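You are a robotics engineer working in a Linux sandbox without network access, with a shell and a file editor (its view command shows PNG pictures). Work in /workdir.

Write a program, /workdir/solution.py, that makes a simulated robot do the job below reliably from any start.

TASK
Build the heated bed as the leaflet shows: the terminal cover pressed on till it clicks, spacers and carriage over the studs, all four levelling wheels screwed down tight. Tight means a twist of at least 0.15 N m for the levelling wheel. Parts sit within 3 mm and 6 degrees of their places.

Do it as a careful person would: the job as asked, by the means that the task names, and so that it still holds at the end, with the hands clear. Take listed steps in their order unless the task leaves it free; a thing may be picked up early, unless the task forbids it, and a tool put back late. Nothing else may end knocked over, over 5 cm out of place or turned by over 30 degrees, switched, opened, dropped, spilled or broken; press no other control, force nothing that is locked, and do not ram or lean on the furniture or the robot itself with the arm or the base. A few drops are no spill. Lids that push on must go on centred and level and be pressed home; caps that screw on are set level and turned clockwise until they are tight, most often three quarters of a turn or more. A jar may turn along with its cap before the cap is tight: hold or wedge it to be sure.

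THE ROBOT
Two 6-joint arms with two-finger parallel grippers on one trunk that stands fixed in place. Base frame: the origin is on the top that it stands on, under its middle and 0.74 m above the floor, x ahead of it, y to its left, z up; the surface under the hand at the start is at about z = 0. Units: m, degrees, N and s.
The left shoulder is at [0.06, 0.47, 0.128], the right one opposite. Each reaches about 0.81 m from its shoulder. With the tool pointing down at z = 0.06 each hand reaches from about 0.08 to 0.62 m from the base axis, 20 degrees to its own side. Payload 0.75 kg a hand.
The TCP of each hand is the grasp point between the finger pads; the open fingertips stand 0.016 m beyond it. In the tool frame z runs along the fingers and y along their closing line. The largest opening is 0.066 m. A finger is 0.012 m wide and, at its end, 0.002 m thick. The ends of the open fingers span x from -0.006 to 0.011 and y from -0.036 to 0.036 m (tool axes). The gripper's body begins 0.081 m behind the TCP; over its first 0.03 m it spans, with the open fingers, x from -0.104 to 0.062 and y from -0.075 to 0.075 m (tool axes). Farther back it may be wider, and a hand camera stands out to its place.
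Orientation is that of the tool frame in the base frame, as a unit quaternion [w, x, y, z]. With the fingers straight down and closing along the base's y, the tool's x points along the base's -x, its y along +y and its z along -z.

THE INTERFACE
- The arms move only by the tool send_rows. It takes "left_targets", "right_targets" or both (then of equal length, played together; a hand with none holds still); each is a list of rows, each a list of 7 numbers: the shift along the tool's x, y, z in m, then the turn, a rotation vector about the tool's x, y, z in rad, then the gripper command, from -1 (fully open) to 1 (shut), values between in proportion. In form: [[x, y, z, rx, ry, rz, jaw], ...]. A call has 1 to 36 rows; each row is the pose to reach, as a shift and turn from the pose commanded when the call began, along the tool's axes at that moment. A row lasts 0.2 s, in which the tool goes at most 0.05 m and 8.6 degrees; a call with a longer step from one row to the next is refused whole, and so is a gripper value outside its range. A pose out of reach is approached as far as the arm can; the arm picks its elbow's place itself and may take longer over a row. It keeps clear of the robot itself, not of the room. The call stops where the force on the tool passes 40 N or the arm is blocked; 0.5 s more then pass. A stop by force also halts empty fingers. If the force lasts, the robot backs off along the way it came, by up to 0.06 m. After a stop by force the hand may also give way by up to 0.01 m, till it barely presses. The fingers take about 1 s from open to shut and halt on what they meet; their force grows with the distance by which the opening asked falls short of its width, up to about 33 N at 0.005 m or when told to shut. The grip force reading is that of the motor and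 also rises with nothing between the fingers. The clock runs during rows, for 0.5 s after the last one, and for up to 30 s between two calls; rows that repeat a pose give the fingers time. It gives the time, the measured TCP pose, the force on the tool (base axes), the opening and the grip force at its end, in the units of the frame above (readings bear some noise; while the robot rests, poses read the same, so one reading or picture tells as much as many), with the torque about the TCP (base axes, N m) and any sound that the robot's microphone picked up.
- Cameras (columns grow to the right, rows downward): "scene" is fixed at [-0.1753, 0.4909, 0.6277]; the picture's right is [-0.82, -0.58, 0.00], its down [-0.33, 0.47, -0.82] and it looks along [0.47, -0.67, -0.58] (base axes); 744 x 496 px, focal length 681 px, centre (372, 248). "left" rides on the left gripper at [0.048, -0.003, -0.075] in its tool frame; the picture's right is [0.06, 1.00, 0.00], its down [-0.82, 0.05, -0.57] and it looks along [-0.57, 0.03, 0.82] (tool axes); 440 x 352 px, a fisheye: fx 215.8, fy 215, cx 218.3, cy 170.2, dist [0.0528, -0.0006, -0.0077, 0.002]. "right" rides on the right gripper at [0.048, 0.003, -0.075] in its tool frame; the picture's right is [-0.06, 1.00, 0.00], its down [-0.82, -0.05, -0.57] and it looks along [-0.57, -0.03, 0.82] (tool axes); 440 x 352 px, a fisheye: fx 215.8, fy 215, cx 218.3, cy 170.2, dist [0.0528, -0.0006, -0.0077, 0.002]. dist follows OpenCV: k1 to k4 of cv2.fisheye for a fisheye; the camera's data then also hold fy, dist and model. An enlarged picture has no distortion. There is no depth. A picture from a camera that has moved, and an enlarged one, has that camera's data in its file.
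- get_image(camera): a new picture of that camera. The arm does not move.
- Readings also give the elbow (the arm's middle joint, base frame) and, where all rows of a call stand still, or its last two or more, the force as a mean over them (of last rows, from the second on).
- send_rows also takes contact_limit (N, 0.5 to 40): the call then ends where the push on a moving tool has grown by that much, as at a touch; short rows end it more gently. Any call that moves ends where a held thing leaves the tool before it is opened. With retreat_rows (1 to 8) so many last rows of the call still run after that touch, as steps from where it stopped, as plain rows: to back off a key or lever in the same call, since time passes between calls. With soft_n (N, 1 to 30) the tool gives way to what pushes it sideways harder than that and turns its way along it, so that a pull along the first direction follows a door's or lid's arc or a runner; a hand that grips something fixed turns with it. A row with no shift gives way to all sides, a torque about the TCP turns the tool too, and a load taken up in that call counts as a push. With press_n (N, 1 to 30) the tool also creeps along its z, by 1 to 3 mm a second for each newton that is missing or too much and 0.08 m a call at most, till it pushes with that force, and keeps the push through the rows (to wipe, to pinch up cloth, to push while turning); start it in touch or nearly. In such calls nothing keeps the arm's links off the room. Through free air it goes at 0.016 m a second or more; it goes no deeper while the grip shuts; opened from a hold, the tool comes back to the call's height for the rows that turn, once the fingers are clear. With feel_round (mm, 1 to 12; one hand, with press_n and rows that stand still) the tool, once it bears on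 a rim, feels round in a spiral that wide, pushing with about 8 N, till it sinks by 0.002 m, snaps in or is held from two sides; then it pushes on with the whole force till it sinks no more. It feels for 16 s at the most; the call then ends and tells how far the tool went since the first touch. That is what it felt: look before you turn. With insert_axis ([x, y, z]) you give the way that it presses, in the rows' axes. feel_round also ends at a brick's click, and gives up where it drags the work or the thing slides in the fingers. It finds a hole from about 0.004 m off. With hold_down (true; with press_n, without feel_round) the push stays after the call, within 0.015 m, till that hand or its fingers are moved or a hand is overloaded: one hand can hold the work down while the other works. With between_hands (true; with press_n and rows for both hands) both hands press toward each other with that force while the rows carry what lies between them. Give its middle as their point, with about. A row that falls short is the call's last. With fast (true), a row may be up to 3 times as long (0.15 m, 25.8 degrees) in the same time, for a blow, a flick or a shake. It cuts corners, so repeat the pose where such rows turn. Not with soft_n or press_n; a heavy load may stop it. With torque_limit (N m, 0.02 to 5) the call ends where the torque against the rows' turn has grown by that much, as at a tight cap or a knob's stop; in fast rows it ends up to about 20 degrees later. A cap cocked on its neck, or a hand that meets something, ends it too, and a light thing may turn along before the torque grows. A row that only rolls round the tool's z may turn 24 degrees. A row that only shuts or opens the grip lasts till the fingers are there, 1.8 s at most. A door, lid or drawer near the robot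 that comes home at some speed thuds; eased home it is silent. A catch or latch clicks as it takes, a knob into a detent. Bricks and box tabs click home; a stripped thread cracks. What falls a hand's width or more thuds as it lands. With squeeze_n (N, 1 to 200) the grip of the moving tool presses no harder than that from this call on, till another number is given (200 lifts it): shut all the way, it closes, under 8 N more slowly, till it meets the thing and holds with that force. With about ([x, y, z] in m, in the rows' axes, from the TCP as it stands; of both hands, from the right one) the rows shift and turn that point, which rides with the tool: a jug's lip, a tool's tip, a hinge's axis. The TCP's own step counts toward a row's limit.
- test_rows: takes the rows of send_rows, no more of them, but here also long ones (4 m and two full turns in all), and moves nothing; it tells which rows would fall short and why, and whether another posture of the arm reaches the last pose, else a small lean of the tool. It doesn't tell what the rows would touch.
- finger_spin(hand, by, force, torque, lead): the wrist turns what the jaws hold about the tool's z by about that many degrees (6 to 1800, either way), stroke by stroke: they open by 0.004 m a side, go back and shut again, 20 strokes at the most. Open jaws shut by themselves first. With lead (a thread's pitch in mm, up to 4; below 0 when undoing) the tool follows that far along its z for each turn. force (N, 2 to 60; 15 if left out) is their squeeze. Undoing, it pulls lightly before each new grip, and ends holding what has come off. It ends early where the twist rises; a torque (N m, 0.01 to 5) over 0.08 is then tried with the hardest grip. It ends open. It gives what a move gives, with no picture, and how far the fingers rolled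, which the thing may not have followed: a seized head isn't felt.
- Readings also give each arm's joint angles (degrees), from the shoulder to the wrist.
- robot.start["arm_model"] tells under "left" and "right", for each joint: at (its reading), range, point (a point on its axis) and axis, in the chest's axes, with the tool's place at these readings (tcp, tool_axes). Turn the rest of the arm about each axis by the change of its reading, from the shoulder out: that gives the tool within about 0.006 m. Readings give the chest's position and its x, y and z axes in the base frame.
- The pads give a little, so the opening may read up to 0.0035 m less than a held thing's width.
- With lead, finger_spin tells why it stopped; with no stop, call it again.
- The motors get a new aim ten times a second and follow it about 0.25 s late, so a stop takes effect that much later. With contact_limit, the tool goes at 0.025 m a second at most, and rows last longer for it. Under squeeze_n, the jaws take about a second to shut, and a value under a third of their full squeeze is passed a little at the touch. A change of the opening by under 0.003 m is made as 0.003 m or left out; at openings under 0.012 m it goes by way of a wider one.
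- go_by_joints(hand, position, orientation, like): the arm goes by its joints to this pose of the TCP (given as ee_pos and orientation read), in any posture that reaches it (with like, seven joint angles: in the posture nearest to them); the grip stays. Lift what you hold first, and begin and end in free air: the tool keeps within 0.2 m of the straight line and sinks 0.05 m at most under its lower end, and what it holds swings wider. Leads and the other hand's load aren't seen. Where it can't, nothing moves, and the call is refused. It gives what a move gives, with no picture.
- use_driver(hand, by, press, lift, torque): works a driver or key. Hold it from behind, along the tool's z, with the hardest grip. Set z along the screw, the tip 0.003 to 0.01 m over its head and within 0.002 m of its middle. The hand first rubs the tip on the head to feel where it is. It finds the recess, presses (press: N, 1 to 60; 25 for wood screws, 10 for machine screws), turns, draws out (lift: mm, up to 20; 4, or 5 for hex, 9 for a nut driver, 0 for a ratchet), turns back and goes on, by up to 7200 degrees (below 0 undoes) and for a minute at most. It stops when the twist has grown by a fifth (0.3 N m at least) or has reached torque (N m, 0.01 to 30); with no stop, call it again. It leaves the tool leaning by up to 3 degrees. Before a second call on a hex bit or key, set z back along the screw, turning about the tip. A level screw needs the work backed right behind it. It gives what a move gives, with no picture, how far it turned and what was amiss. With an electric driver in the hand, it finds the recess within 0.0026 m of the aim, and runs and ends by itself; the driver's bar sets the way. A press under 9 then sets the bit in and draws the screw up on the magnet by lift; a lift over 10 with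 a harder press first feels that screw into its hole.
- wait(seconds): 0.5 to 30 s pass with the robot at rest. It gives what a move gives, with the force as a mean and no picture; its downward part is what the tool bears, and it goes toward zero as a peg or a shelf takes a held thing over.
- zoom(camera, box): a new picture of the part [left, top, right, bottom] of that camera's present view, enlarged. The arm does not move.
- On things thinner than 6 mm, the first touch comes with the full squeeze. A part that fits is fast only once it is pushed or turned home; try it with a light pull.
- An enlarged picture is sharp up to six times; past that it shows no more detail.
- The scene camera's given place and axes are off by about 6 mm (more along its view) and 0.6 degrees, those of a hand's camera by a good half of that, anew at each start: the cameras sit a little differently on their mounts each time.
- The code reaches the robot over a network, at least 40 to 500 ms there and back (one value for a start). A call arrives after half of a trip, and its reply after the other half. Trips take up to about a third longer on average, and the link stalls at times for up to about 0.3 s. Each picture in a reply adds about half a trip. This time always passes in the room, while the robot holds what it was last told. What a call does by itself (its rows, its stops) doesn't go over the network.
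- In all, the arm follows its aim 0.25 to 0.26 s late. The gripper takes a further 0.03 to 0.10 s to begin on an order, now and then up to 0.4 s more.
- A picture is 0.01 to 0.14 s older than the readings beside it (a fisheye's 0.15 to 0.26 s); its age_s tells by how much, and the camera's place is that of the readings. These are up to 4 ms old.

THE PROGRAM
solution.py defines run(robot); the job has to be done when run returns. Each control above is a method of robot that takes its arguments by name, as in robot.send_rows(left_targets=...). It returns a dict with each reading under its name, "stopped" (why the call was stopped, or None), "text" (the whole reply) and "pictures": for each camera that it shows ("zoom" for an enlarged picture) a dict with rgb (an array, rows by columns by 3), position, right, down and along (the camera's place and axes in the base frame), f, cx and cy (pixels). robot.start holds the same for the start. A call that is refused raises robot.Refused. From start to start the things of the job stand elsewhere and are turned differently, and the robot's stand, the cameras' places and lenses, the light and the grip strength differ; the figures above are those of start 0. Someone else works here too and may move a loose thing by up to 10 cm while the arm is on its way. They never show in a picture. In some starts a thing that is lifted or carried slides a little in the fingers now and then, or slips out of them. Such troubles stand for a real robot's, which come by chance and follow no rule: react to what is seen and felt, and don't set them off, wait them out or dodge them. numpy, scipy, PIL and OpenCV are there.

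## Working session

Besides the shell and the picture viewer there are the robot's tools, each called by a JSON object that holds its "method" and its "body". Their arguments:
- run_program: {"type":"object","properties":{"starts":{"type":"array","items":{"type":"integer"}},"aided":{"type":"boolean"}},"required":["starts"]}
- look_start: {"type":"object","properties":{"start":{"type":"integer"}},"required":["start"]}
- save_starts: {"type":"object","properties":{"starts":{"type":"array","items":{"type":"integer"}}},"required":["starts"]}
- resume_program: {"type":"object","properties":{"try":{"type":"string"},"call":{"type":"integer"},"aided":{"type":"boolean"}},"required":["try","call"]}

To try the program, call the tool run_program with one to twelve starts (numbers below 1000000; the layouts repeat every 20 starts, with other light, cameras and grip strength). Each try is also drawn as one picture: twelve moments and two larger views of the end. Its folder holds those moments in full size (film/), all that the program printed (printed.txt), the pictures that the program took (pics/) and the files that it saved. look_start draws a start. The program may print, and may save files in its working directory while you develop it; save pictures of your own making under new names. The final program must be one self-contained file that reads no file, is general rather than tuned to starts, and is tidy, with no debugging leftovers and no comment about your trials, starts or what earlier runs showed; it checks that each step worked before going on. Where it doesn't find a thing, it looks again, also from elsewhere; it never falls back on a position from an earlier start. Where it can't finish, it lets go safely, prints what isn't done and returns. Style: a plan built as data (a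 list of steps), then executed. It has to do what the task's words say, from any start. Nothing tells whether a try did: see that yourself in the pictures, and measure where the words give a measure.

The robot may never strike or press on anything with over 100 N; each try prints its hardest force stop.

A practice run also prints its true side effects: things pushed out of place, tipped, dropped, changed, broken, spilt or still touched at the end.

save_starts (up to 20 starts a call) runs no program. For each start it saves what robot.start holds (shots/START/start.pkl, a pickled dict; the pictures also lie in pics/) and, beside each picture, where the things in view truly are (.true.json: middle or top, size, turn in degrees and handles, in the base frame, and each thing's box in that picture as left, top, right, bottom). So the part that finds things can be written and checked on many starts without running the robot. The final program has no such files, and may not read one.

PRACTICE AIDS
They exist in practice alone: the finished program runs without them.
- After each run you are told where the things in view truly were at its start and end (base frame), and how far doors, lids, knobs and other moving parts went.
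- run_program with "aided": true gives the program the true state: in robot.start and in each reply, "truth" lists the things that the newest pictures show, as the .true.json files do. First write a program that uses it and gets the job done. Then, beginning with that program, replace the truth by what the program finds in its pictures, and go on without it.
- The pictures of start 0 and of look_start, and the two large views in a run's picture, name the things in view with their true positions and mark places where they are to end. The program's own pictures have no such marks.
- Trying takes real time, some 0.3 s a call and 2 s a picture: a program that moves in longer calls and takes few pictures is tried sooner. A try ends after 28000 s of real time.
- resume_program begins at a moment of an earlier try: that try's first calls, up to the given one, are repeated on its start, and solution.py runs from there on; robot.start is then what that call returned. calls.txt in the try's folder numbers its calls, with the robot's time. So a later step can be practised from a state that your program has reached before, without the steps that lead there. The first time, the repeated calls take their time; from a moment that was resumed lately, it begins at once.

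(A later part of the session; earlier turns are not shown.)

```bash
cd /workdir && cat src/g_workplace.py src/e_parts.py; cat dev/driver_truth.py
```

```text
# ----------------------------------------------------------------------------- workplace

# Places (x, y toward the arm's own side) and turns of the hand from which to search the table.
OVERVIEWS = (((370, 135, 0), (210, 135, 0)),
             ((400, 270, -50), (260, 30, 60), (200, 280, 40)),
             ((380, 60, 100), (150, 130, -70), (330, 300, 70)))


@dataclass
class Hold:
    """A part in a hand."""
    arm: Arm
    kind: Kind
    pose: np.ndarray   # in the tool's frame
    width: float
    seat: np.ndarray = None   # where it is to go, in the bed's frame

    def seated(self, bed):
        """The tool's pose with the part on its seat; for a wheel it stands along the stud."""
        held = self.pose
        if self.kind is WHEEL:
            held = frame(*held[:3, 3], rz=heading(held)) @ frame(rx=180)
        return bed @ self.seat @ inv(held)


class Workplace:
    """What is known of the bed and the parts, and the ways to look at them."""

    def __init__(self, robot):
        self.arms = [Arm(robot, "right"), Arm(robot, "left")]
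        self.bed = None
        self.loose = []    # parts, in the base frame
        self.fitted = []   # parts, in the bed's frame
        self.surveyed = False
        self.hold = None
        self.placed = None   # the hold in which the present step's part was last put on

    def forget(self):
        """Have the table searched anew before the next attempt."""
        self.loose, self.surveyed = [], False

    def use(self, arm):
        """Clear the way for an arm."""
        for other in self.arms:
            if other is not arm:
                other.park()
        return arm

    def nearest_arm(self, point):
        return min(self.arms, key=lambda arm: norm(arm.shoulder - point))

    def built(self, bed):
        return [Part(part.kind, bed @ part.pose) for part in self.fitted]

    def terrain(self, without=None):
        return Terrain(self.bed, self.built(self.bed) + [p for p in self.loose if p is not without])

    def look(self, arm, points=None):
        view = arm.look(points)
        if self.hold:
            view.hide(self.hold.kind.shape, self.hold.arm.pose() @ self.hold.pose, 2)
        return view

    def overviews(self, arm, places):
        for x, y, yaw in places:
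            self.use(arm).travel(frame(x, y * arm.sign, 250, rz=yaw * arm.sign) @ DOWN,
                                 None if self.hold else OPEN_GAP)
            yield self.look(arm)

    def prepare(self):
        """Find the cameras' mounts, the bed, the arms' errors and the loose parts."""
        for arm in self.arms:
            if not arm.calibrated:
                self.use(arm).find_mount()
                arm.feel_drag()
                if self.bed is None:
                    self.search_bed(arm)
                self.calibrate(arm)
        if not self.surveyed:
            self.search_bed(self.arms[0])
            for arm in self.arms:
                self.survey(arm, OVERVIEWS[0])
            self.surveyed = True

    def search_bed(self, arm):
        """Find the bed roughly, or see that it is still in its place."""
        parts = self.fitted + ([Part(self.placed.kind, self.placed.seat)] if self.placed else [])
        for view in self.overviews(arm, chain([(290, 70, 0)], *OVERVIEWS)):
            bed = find_bed(view, self.bed, parts)
            if bed is not None:
                if self.bed is None or distance(bed, self.bed) > 12:
                    self.bed = bed
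                return
        raise Setback("the bed is nowhere to be seen")

    def calibrate(self, arm):
        """Find how far the arm's readings are off, from how it sees the bed from several sides."""
        seen = []
        for yaw in (0, 70, -70, 35, -35, 100, -100):
            viewpoint = arm.viewpoint(self.bed[:3, 3], 215, yaw, 12)
            if viewpoint is None or len(seen) == 3:
                continue
            self.use(arm).travel(viewpoint)
            view = arm.look(apply(self.bed, box(95, 100, 0, 0)))
            guesses = [level(guess, self.bed) for guess in search_flat(view, MAT, MAT_HEIGHT)]
            pose, score = best_fit(view, MAT, [self.bed, *guesses], (8, 8, 10, 3, 3, 4), 7,
                                   darkness, False)
            if score > 0.82:
                seen.append((arm.read, inv(arm.pose()) @ pose))
                self.adjust(arm, seen)
        if len(seen) < 2:
            raise Setback(f"the {arm.side} camera does not show the bed")
        arm.calibrated = True

    def adjust(self, arm, seen):
        """Choose the arm's errors, and with the first arm the bed's place, to fit what was seen."""
        start, freedom = self.bed, 30.0 if arm is self.arms[0] else 0.01

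        def misfit(values):
            arm.error = values[:9] * ERROR_SPREAD
            self.bed = nudged(start, freedom * np.r_[values[9:11], 0, 0, 0, values[11]])
            misses = [difference(arm.to_true(read) @ bed, self.bed) for read, bed in seen]
            return np.r_[np.ravel(np.divide(misses, (0.5, 0.5, 0.5, 0.2, 0.2, 0.2))), values]

        misfit(least_squares(misfit, np.zeros(12), diff_step=1e-4).x)

    def survey(self, arm, places):
        """Look over the table for the loose parts."""
        for view in self.overviews(arm, places):
            if not any(part.kind is CARRIAGE for part in self.loose + self.fitted):
                pose, score = fit_carriage(view)
                self.loose += [Part(CARRIAGE, pose)] if score > 0.75 else []
            self.scan(view)

    def scan(self, view):
        """Bring the list of the small loose parts up to date with a picture."""
        for part in self.built(self.bed):
            view.hide(part.kind.shape, part.pose, 0.03 * view.camera[2, 3])
        self.loose = [part for part in self.loose if part.kind is CARRIAGE
                      or not view.overlooks(part.surroundings(3)[::5])]
        new = []
        for part, whole in find_coloured_parts(view, self.bed):
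            same = [other for other in self.loose + new if other.kind is part.kind
                    and distance(other.pose, part.pose) < 1.5 * part.kind.half[1] + 4]
            if not same or whole and not set(same) & set(new):
                self.loose = [other for other in self.loose if other not in same]
                new.append(part)
        wanted = [kind for kind in (COVER, SPACER, WHEEL)
                  if sum(part.kind is kind for part in self.fitted) < kind.count]
        self.loose += [part for part in new if part.kind in wanted]

    def choose(self, kind, arm):
        """A loose part of a kind: one being turned over, one on the bed, or else the nearest."""
        for places in ((), *OVERVIEWS):
            for looker in self.arms:
                self.survey(looker, places)
            parts = [part for part in self.loose if part.kind is kind]
            if parts:
                return min(parts, key=lambda part: (tilt(part.pose) < 80,
                                                    distance(part.pose, self.bed) > 75,
                                                    norm(part.pose[:3, 3] - arm.shoulder)))
        raise Setback(f"no loose {kind.name} is to be seen")

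    def approach(self, part):
        """Bring a camera over a part; give that arm, and the part as it is found from there."""
        kind = part.kind
        for _ in range(3):
            middle = part.pose[:3, 3]
            arm = min(self.arms, key=lambda a: norm(a.shoulder - middle) + 0.2 * abs(a.aim[1, 3]))
            viewpoint = arm.viewpoint(middle, 210 if kind is CARRIAGE else 165)
            if viewpoint is None:
                self.loose.remove(part)
                raise Setback(f"a {kind.name} lies out of reach")
            self.use(arm).travel(viewpoint, OPEN_GAP)
            self.scan(arm.look())
            shift, part = min(((distance(p.pose, part.pose), p) for p in self.loose
                               if p.kind is kind), key=itemgetter(0), default=(np.inf, None))
            if shift < 15:
                return arm, part
            if shift > 130:
                break
        self.forget()
        raise Setback(f"the {kind.name} has been moved")

    def inspect(self, part):
        """Look at a part from close by; give it with its exact pose."""
        last_axis = part.pose[:3, 2]
        arm, part = self.approach(part)
        view = arm.look(part.surroundings(14))
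        pose, score = fit_carriage(view) if part.kind is CARRIAGE else fit_loose(view, part)
        if score < 0.6 or any(other.kind is part.kind and distance(other.pose, pose) < 12
                              for other in self.built(self.bed)):
            self.loose.remove(part)
            raise Setback(f"what looked like a loose {part.kind.name} is none")
        part.pose = pose
        if part.kind is COVER:
            part.pose = (hollow_down(view, pose) if abs(pose[2, 2]) > 0.6
                         else self.see_tipped_cover(arm, part))
        elif part.kind is WHEEL and pose[:3, 2] @ last_axis < 0:   # its faces look alike
            part.pose = pose @ frame(rx=180)
        return part

    def see_tipped_cover(self, arm, part):
        """The pose of a cover that lies on a side, from a look at one of its broad faces."""
        middle, axis = part.pose[:3, 3], part.pose[:3, 2]
        viewpoints = [arm.viewpoint(middle, 160, yaw, 42) for yaw in range(-120, 121, 20)]
        viewpoints = [pose for pose in viewpoints if pose is not None]
        viewpoints.sort(key=lambda pose: -abs(axis @ (apply(pose, arm.mount[:3, 3]) - middle)))
        for viewpoint in viewpoints[:3]:
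            arm.travel(viewpoint)
            view = arm.look(part.surroundings(14))
            guesses = [nudged(part.pose, (x, y, 0, 0, 0, 0))
                       for x, y in product((0, -5, 5), repeat=2)]
            pose, score = best_fit(view, COVER_SHAPE, guesses, (5, 5, 4, 3, 3, 4), 3, shades)
            if score > 0.75:
                return part.pose @ inv(pose) @ hollow_down(view, pose)
        raise Setback("the cover's open side can't be made out")

    def see_bed(self, arm, parts):
        """The bed's exact pose as an arm sees it from where it is, past these parts on it."""
        view = self.look(arm, apply(self.bed, box(66, 73, 0, 0)))
        bed, score = fit_bed(view, self.bed, parts)
        if score < 0.85:
            bed, score = max((fit_bed(view, frame(x, y) @ self.bed, parts)
                              for x, y in product((0, -9, 9), repeat=2)), key=itemgetter(1))
        if score < 0.7:
            self.forget()
            raise Setback("the bed's rim is not where it was expected")
        self.bed = level(bed, self.bed)
        return bed

    def see_corner(self, arm, bed, stud):
        """The bed's pose made more exact by a close look at the corner beside a stud."""
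        view = self.look(arm, apply(bed, box(28, 28, 0, 0) + (*stud, 0)))
        view.hide(STUD_SHAPE, bed)
        pose, score = fit_bed(view, bed, self.fitted, (1.5, 1.5, 0.05, 0.02, 0.02, 0.05), (3,))
        return pose if score > 0.8 else bed

    def check_grip(self):
        if not -5 < self.hold.arm.gap() - self.hold.width < 3:
            raise Setback(f"the fingers don't hold the {self.hold.kind.name} as they should")

    def see_held(self):
        """Measure how the part sits between the fingers."""
        hold, kind = self.hold, self.hold.kind
        view = hold.arm.look(Part(kind, hold.pose).surroundings(6), in_hand=True)
        spin, spins = (10, (0, 15)) if kind is WHEEL else (2, (0,))
        sway = 0.4 if kind is SPACER else 3   # a spacer's outline hardly tells its pitch
        pose, score = fit(view, kind.shape, hold.pose, (2, 1, 2, 1, sway, spin), 2.5, kind.cue)
        if score < 0.8:
            guesses = [nudged(hold.pose, (0, 0, slide, 0, pitch, yaw))
                       for slide, pitch, yaw in product((0, 4), (0, -12, 12), spins)]
            other = best_fit(view, kind.shape, guesses, (4, 1, 4, 2, 12, spin), 5, kind.cue)
            if other[1] > score + 0.05:
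                pose, score = other
        if score < 0.5:
            raise Setback(f"the {kind.name} can't be made out in the fingers")
        hold.pose = pose


# --------------------------------------------------------------------------------- parts

@dataclass(eq=False)
class Kind:
    name: str
    count: int
    shape: list
    cue: object      # the measure of colour in which its edges stand out
    half: tuple      # half the size of what the fingers hold
    is_round: bool
    tipped: tuple    # the turns that lay it on a side
    grasp: tuple     # where its middle is held, in the tool's frame
    squeeze: float   # N
    steepest: float  # how far the tool may lean when it puts the part on
    flattest: float = 35.0   # and how far when it takes the part or puts it down


COVER = Kind("terminal cover", 1, COVER_SHAPE, shades, half=(9, 14, 6.5), is_round=False,
             tipped=(frame(ry=90), frame(rx=90)), grasp=(3, 0, 13), squeeze=40, steepest=24)
SPACER = Kind("spacer", 4, SPACER_SHAPE, redness, half=(8, 8, 9), is_round=True,
              tipped=(frame(ry=90),), grasp=(3, 0, 13), squeeze=12, steepest=24)
CARRIAGE = Kind("carriage", 1, CARRIAGE_SHAPE, shades, half=(22, 13.5, 7), is_round=False,
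                tipped=(), grasp=(4, 0, 13), squeeze=40, steepest=30)
WHEEL = Kind("levelling wheel", 4, WHEEL_SHAPE, redness, half=(18, 18, 5.5), is_round=True,
             tipped=(frame(ry=90),), grasp=(0, 0, 13), squeeze=40, steepest=4, flattest=42)


@dataclass(eq=False)
class Part:
    kind: Kind
    pose: np.ndarray

    def corners(self):
        return apply(self.pose, np.vstack(self.kind.shape))

    def surroundings(self, margin):
        """Points that enclose the part with a margin."""
        return (self.corners()[:, None] + box(margin, margin, -margin, margin)).reshape(-1, 3)

    def rested(self, ground):
        return Part(self.kind, raised(self.pose, ground - self.corners()[:, 2].min()))


def level(bed, like):
    """The bed's pose made level and of the right height, facing the same way as another."""
    about_face = 180 if bed[:3, 0] @ like[:3, 0] < 0 else 0
    return frame(*bed[:2, 3], MAT_HEIGHT, rz=heading(bed) + about_face)


def fit_bed(view, bed, parts, slack=(3, 3, 1.5, 0.4, 0.4, 1), first_searches=(8, 4)):
    """Fit the rim of the bed's mat, as far as it shows past these parts on it."""
    hand = view.hidden
    for searches in (first_searches, (3,)):
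        view.hidden = hand.copy()
        for part in parts:
            view.hide(part.kind.shape, bed @ part.pose, 2)
        bed, score = max((fit(view, MAT, bed, slack, search, darkness, False)
                          for search in searches), key=itemgetter(1))
    view.hidden = hand
    return bed, score


def find_bed(view, known=None, parts=()):
    """The bed's pose if a picture shows enough of it; the pale terminal marks its x."""
    guesses = [guess @ frame(rz=turn) for guess in search_flat(view, MAT, MAT_HEIGHT)
               for turn in (0, 90)]
    if known is not None:
        guesses = [known, *(level(guess, known) for guess in guesses
                            if abs(guess[:3, 0] @ known[:3, 0]) > 0.8)]
    pose, score = max((fit_bed(view, guess, parts, (5, 5, 10, 3, 3, 4)) for guess in guesses),
                      key=itemgetter(1))
    corners = view.shows(view.project(apply(pose, MAT[0][:4])))
    if score < 0.85 or corners.sum() < (4 if known is None else 3):
        return None
    if known is None:
        terminal = box(2, 8, 9, 9) + (46, 0, 0)
        known = max((pose, pose @ frame(rz=180)),
                    key=lambda bed: view.colours(apply(bed, terminal)).mean())
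    return level(pose, known)


def fit_carriage(view):
    """The carriage's likeliest pose and its score: on the table, or else high up or aslant."""
    best = None, 0.0
    for height in (20, 35, 50):
        guesses = search_flat(view, CARRIAGE_SHAPE, height)
        flat = best_fit(view, CARRIAGE_SHAPE, guesses, (5, 5, 5, 1, 1, 4), 6, shades)
        pose, score = best_fit(view, CARRIAGE_SHAPE, guesses, (10, 10, 12, 15, 15, 6), 10, shades)
        best = max(best, flat, (pose, score - 0.05), key=itemgetter(1))
        if best[1] > 0.85:
            break
    return best


def coloured_blobs(view, wood):
    """The kind, the middle and the size of each green, orange or red patch, in pixels."""
    rgb = cv2.GaussianBlur(view.rgb, (0, 0), 0.7)
    red, green, blue = np.moveaxis(rgb, 2, 0)
    hue = (green - blue) / np.maximum(red - blue, 1)
    greenish = (redness(rgb) < wood - 34) & (green > 1.15 * blue) & (green > 25)
    reddish = (redness(rgb) > wood + 25) & (red > 30)
    for mask in (greenish, reddish):
        opened = cv2.morphologyEx(np.uint8(mask & (view.hidden == 0)), cv2.MORPH_OPEN,
                                  np.ones((3, 3), np.uint8))
        count, labels, stats, middles = cv2.connectedComponentsWithStats(opened)
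        for label in sorted(range(1, count), key=lambda n: -stats[n, cv2.CC_STAT_AREA]):
            is_orange = np.median(hue[labels == label]) > 0.27
            kind = COVER if mask is greenish else SPACER if is_orange else WHEEL
            yield kind, middles[label], stats[label, cv2.CC_STAT_AREA]


def find_coloured_parts(view, bed):
    """The covers, spacers and wheels below a camera, each with whether it shows whole."""
    board = apply(bed, np.mgrid[-110:110:8, -260:260:8, -3:-2].reshape(3, -1).T)
    colours = view.colours(board[view.shows(view.project(board))])
    wood = np.median(redness(colours[colours[:, 0] >= np.median(colours[:, 0])]))
    for kind, pixel, area in coloured_blobs(view, wood):
        point = view.on_plane(pixel, MAT_HEIGHT)
        if point is None:
            continue
        x, y, _ = apply(inv(bed), point)
        ground = MAT_HEIGHT + BOARD[:, 2].max() if (abs(np.r_[x, y]) < BOARD[-1, :2]).all() else 0
        point = view.on_plane(pixel, ground + 1.2 * kind.half[2])
        size = area / view.scale(point) ** 2 / (np.pi * kind.half[0] * kind.half[1])
        if (0.4 < size < 5 and point[0] > 70 and x < 150 and abs(y) < 350
                and view.overlooks(point[None])):
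            yield Part(kind, frame(*point)), size > 0.75


def fit_loose(view, part):
    """The pose and the score of a small part that lies about there, whichever way up."""
    kind = part.kind
    fits = [fit(view, kind.shape, frame(*part.pose[:3, 3], rz=yaw) @ turn,
                (5, 5, 4, 0.7, 0.7, 20), 4, kind.cue)
            for turn in (np.eye(4), *kind.tipped) for yaw in range(0, 180, 20)]
    flat = max(fits, key=itemgetter(1))
    if flat[1] > 0.9:
        return flat
    leaning = best_fit(view, kind.shape, [pose for pose, _ in fits], (5, 5, 4, 25, 25, 25), 3,
                       kind.cue)
    return leaning if leaning[1] > flat[1] + 0.1 else flat


def hollow_down(view, pose):
    """A cover's pose with z toward its closed top, from the broad face that a picture shows."""
    if apply(inv(pose), view.camera[:3, 3])[2] < 0:
        pose = pose @ frame(ry=180)
    steps = np.linspace(-1, 1, 15)
    square = np.array([(u, v, 1) for s in steps for u, v in ((s, 1), (s, -1), (1, s), (-1, s))])
    rim, inside = (shades(view.colours(apply(pose, square * size), blur=1.5))
                   for size in ((8.1, 13.1, 6.5), (5, 10, 6.5)))
    is_hollow = np.median(abs(rim - inside)[:, 1]) > 6
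    return pose @ frame(ry=180) if is_hollow else pose


import sys; sys.path.insert(0,'/workdir/dev')
from wrap import *
LAST=6
def run(robot):
    sol.PLAN=PLAN[:LAST]
    so=Job.slide_on; sc=Job.see_corner
    def slide_on(self,step,seated):
        R=self.hold.arm.robot; T=R.truth or []
        bed=[t for t in T if t['name']=='heated bed']; key=step.kind.name.split()[-1]
        c=[t for t in T if key in t['name'] and t['centre'][2]>0.028]
        if bed and c:
            c=max(c,key=lambda t:t['centre'][2]); B=frame(*np.array(bed[0]['centre'][:2])*1e3,0,rz=bed[0]['yaw']+90)
            R.log('  = truth',key,(np.array(c['centre'][:2])*1e3-apply(B,step.seat)[:2]).round(1),'foot',c['foot_top_z'][0],'tilt',c['tilt'],'yaw',c['yaw'],bed[0]['yaw'])
        return so(self,step,seated)
    def see_corner(self,arm,bed,stud):
        r=sc(self,arm,bed,stud); arm.robot.flush(); arm.robot.log('  = corner',(apply(r,(*stud,0))-apply(bed,(*stud,0))).round(2)); return r
    Job.slide_on=slide_on; Job.see_corner=see_corner
    main(robot)
```

```bash
cd /workdir && cat src/a_geom.py src/b_shapes.py; ls runs | tail -30; cat dev/lu.py
```

```text
"""Build the heated bed: terminal cover, four spacers, carriage, four levelling wheels.

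Everything is measured with the hand cameras, by fitting the outlines of known shapes to
the edges in a picture.  Lengths are in mm and angles in degrees; a pose is a 4x4 matrix.
"""
from contextlib import suppress
from dataclasses import dataclass
from functools import cache
from itertools import chain, product, takewhile
from operator import itemgetter

import cv2
import numpy as np
from numpy.linalg import inv, norm
from scipy.ndimage import gaussian_filter1d
from scipy.optimize import least_squares
from scipy.spatial.transform import Rotation


class Setback(Exception):
    """An attempt failed in a way that another attempt may put right."""


# ------------------------------------------------------------------------------ geometry

def frame(x=0.0, y=0.0, z=0.0, rx=0.0, ry=0.0, rz=0.0):
    """The pose with this position and rotation vector."""
    pose = np.eye(4)
    pose[:3, :3] = cv2.Rodrigues(np.radians([rx, ry, rz]))[0]
    pose[:3, 3] = x, y, z
    return pose


def unframe(pose):
    return np.r_[pose[:3, 3], Rotation.from_matrix(pose[:3, :3]).as_rotvec(degrees=True)]


def from_axes(position, axes):
    """The pose at a position whose x, y and z are nearest to the three given axes."""
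    u, _, vt = np.linalg.svd(np.transpose(axes))
    pose = frame(*position)
    pose[:3, :3] = u @ vt
    return pose


def apply(pose, points):
    return np.asarray(points) @ pose[:3, :3].T + pose[:3, 3]


def raised(pose, height):
    return frame(z=height) @ pose


def nudged(pose, change):
    """The pose shifted and turned about its own origin, along the outer axes."""
    result = frame(0, 0, 0, *change[3:]) @ pose
    result[:3, 3] = pose[:3, 3] + change[:3]
    return result


def difference(pose, other):
    """The change that nudges other onto pose."""
    return np.r_[pose[:3, 3] - other[:3, 3], unframe(pose @ inv(other))[3:]]


def tilt(pose):
    return np.degrees(np.arccos(np.clip(pose[2, 2], -1, 1)))


def heading(pose):
    return np.degrees(np.arctan2(pose[1, 0], pose[0, 0]))


def distance(pose, other):
    """How far apart two poses are as seen from above."""
    return norm(pose[:2, 3] - other[:2, 3])


def prism(outline, bottom, top):
    return np.array([(x, y, z) for z in (bottom, top) for x, y in outline], float)


def box(half_x, half_y, bottom, top):
    return prism(list(product((-half_x, half_x), (-half_y, half_y))), bottom, top)


def disc(radius, bottom, top, x=0.0, y=0.0):
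    angles = np.radians(np.arange(0, 360, 10))
    return prism(np.c_[x + radius * np.cos(angles), y + radius * np.sin(angles)], bottom, top)


def turned(points, angle):
    return apply(frame(rz=angle), points)


# -------------------------------------------------------------------------------- shapes
# A shape is a list of convex pieces, or of a box's faces.  The bed's origin is the middle of
# its dark mat, with x toward the terminal; a part's is the middle of what the fingers hold.

MAT_HEIGHT = 13.0
MAT = [box(56, 63, 0, 0)]
STUDS = [(40, 48), (-40, -48), (-40, 48), (40, -48)]
STUD_HEIGHT = 31.0
STUD_SHAPE = [disc(2.5, 0, STUD_HEIGHT, x, y) for x, y in STUDS]
BOARD = box(125, 270, -MAT_HEIGHT, -3)
FIXTURE = [BOARD, box(58, 65, -3, 0), box(5.5, 10.5, 0, 9) + (46, 0, 0),
           *(box(14, 14, -3, 2) + (1.28 * x, 1.21 * y, 0) for x, y in STUDS), *STUD_SHAPE]

TRUNK = [disc(70, 0, 85), disc(30, 0, 400)]   # in the base frame

COVER_BOX = box(9, 14, -6.5, 6.5)
COVER_SHAPE = [COVER_BOX[side * COVER_BOX[:, axis] > 0] for axis in range(3) for side in (1, -1)]
SPACER_SHAPE = [np.r_[disc(7.6, -9, 9), disc(8, -8.6, 8.6)]]
LOBES = np.r_[box(18, 1.2, 0, 0)[:4, :2], box(15.1, 4.05, 0, 0)[:4, :2]]
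LOBE_PAIR = np.r_[prism(LOBES, -5, 5), prism(0.972 * LOBES, -5.5, 5.5)]
LOBE = 30   # the angle from one of a wheel's lobes to the next
WHEEL_SHAPE = [turned(LOBE_PAIR, angle) for angle in range(0, 180, LOBE)]
# The carriage's plate is taken as its shiny top face alone, which has the clearest edges.
CARRIAGE_SHAPE = ([box(25.6, 27.8, -7, -7), box(22, 13.5, -7, 4), box(17, 13.5, -10, 7)]
                  + [turned(box(60, 6.2, -7, -7), angle) for angle in (50.2, -50.2)]
                  + [disc(9.25, -7, -7, x, y) for x, y in STUDS])

FINGER_TIP = np.array([(x, y, 16) for x in (-0.9, 8.9) for y in (-0.15, 1.6)])
FINGER_ROOT = np.array([(x, y, -62) for x in (-28.8, 25.3) for y in (7.6, 34.5)])


def fingers(gap):
    """The two fingers in the tool's frame."""
    finger = np.r_[FINGER_TIP, FINGER_ROOT] + (0, gap / 2, 0)
    return [finger, finger * (1, -1, 1)]


030_start46
030_start47
030_start48
030_start49
031_start43
032_start43
033_start43
034_start43
035_start43
036_start27
036_start32
036_start34
036_start36
036_start43
037_start32
037_start34
037_start36
037_start43
038_start43
039_start23
039_start3
039_start34
039_start43
040_start17
040_start18
040_start43
041_start18
041_start3
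041_start34
041_start43
"""one line per line_up"""
import sys,re,glob,numpy as np
num=lambda s:np.array([float(x) for x in s.split()])
for f in sys.argv[1:]:
    L=open(f).read().split('\n'); lean=side=None; first=None; i=0
    while i<len(L):
        l=L[i]
        m=re.search(r'= plan (\w+) lean (\S+)',l)
        if m: side,lean=m[1],m[2]; first=None
        m=re.search(r'fit#\d+ \w+ n=\d+ score=\S+ \[(.*?)\] d \[(.*?)\] tilt (\S+)',l)
        if m and first is None and i+1<len(L) and '= see_held' in L[i+1]: first=(num(m[1])-num(m[2])[:3],num(m[2]))
        if l.startswith('> line_up'):
            kind=l.split()[-1]; held=[]; st=[]; beds=[]; low=[]; j=i+1; sc=[]
            while j<len(L) and not L[j].startswith(('> line_up','> let_go','> stroke','**','=====')):
                m=re.search(r'= see_held \[(.*?)\] axis \[(.*?)\]',L[j]);  m and held.append((num(m[1]),num(m[2])))
                m=re.search(r'= settle (\d+)',L[j]); m and st.append(int(m[1]))
                m=re.search(r'mat n=\d+ score=(\S+) \[(.*?)\]',L[j]); m and beds.append(num(m[2]))
                m=re.search(r'= lower (\S+) F (\S+)',L[j]); m and low.append(f'{m[1]}/{m[2]}')
                if '> wiggle' in L[j]: low.append('W')
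                j+=1
            if held and beds and first:
                h=held[-1]
                print(f.split('/')[1][:12],kind[:5],side[0],f'{lean:>3}','held',(h[0]-first[0])[[0,2]].round(1),'pitch',round(np.degrees(np.arcsin(h[1][0]))-float(lean),1),'st',st[1:],'bed',(beds[-1]-beds[0])[:2].round(1),'z',beds[-1][2],*low)
        i+=1
```

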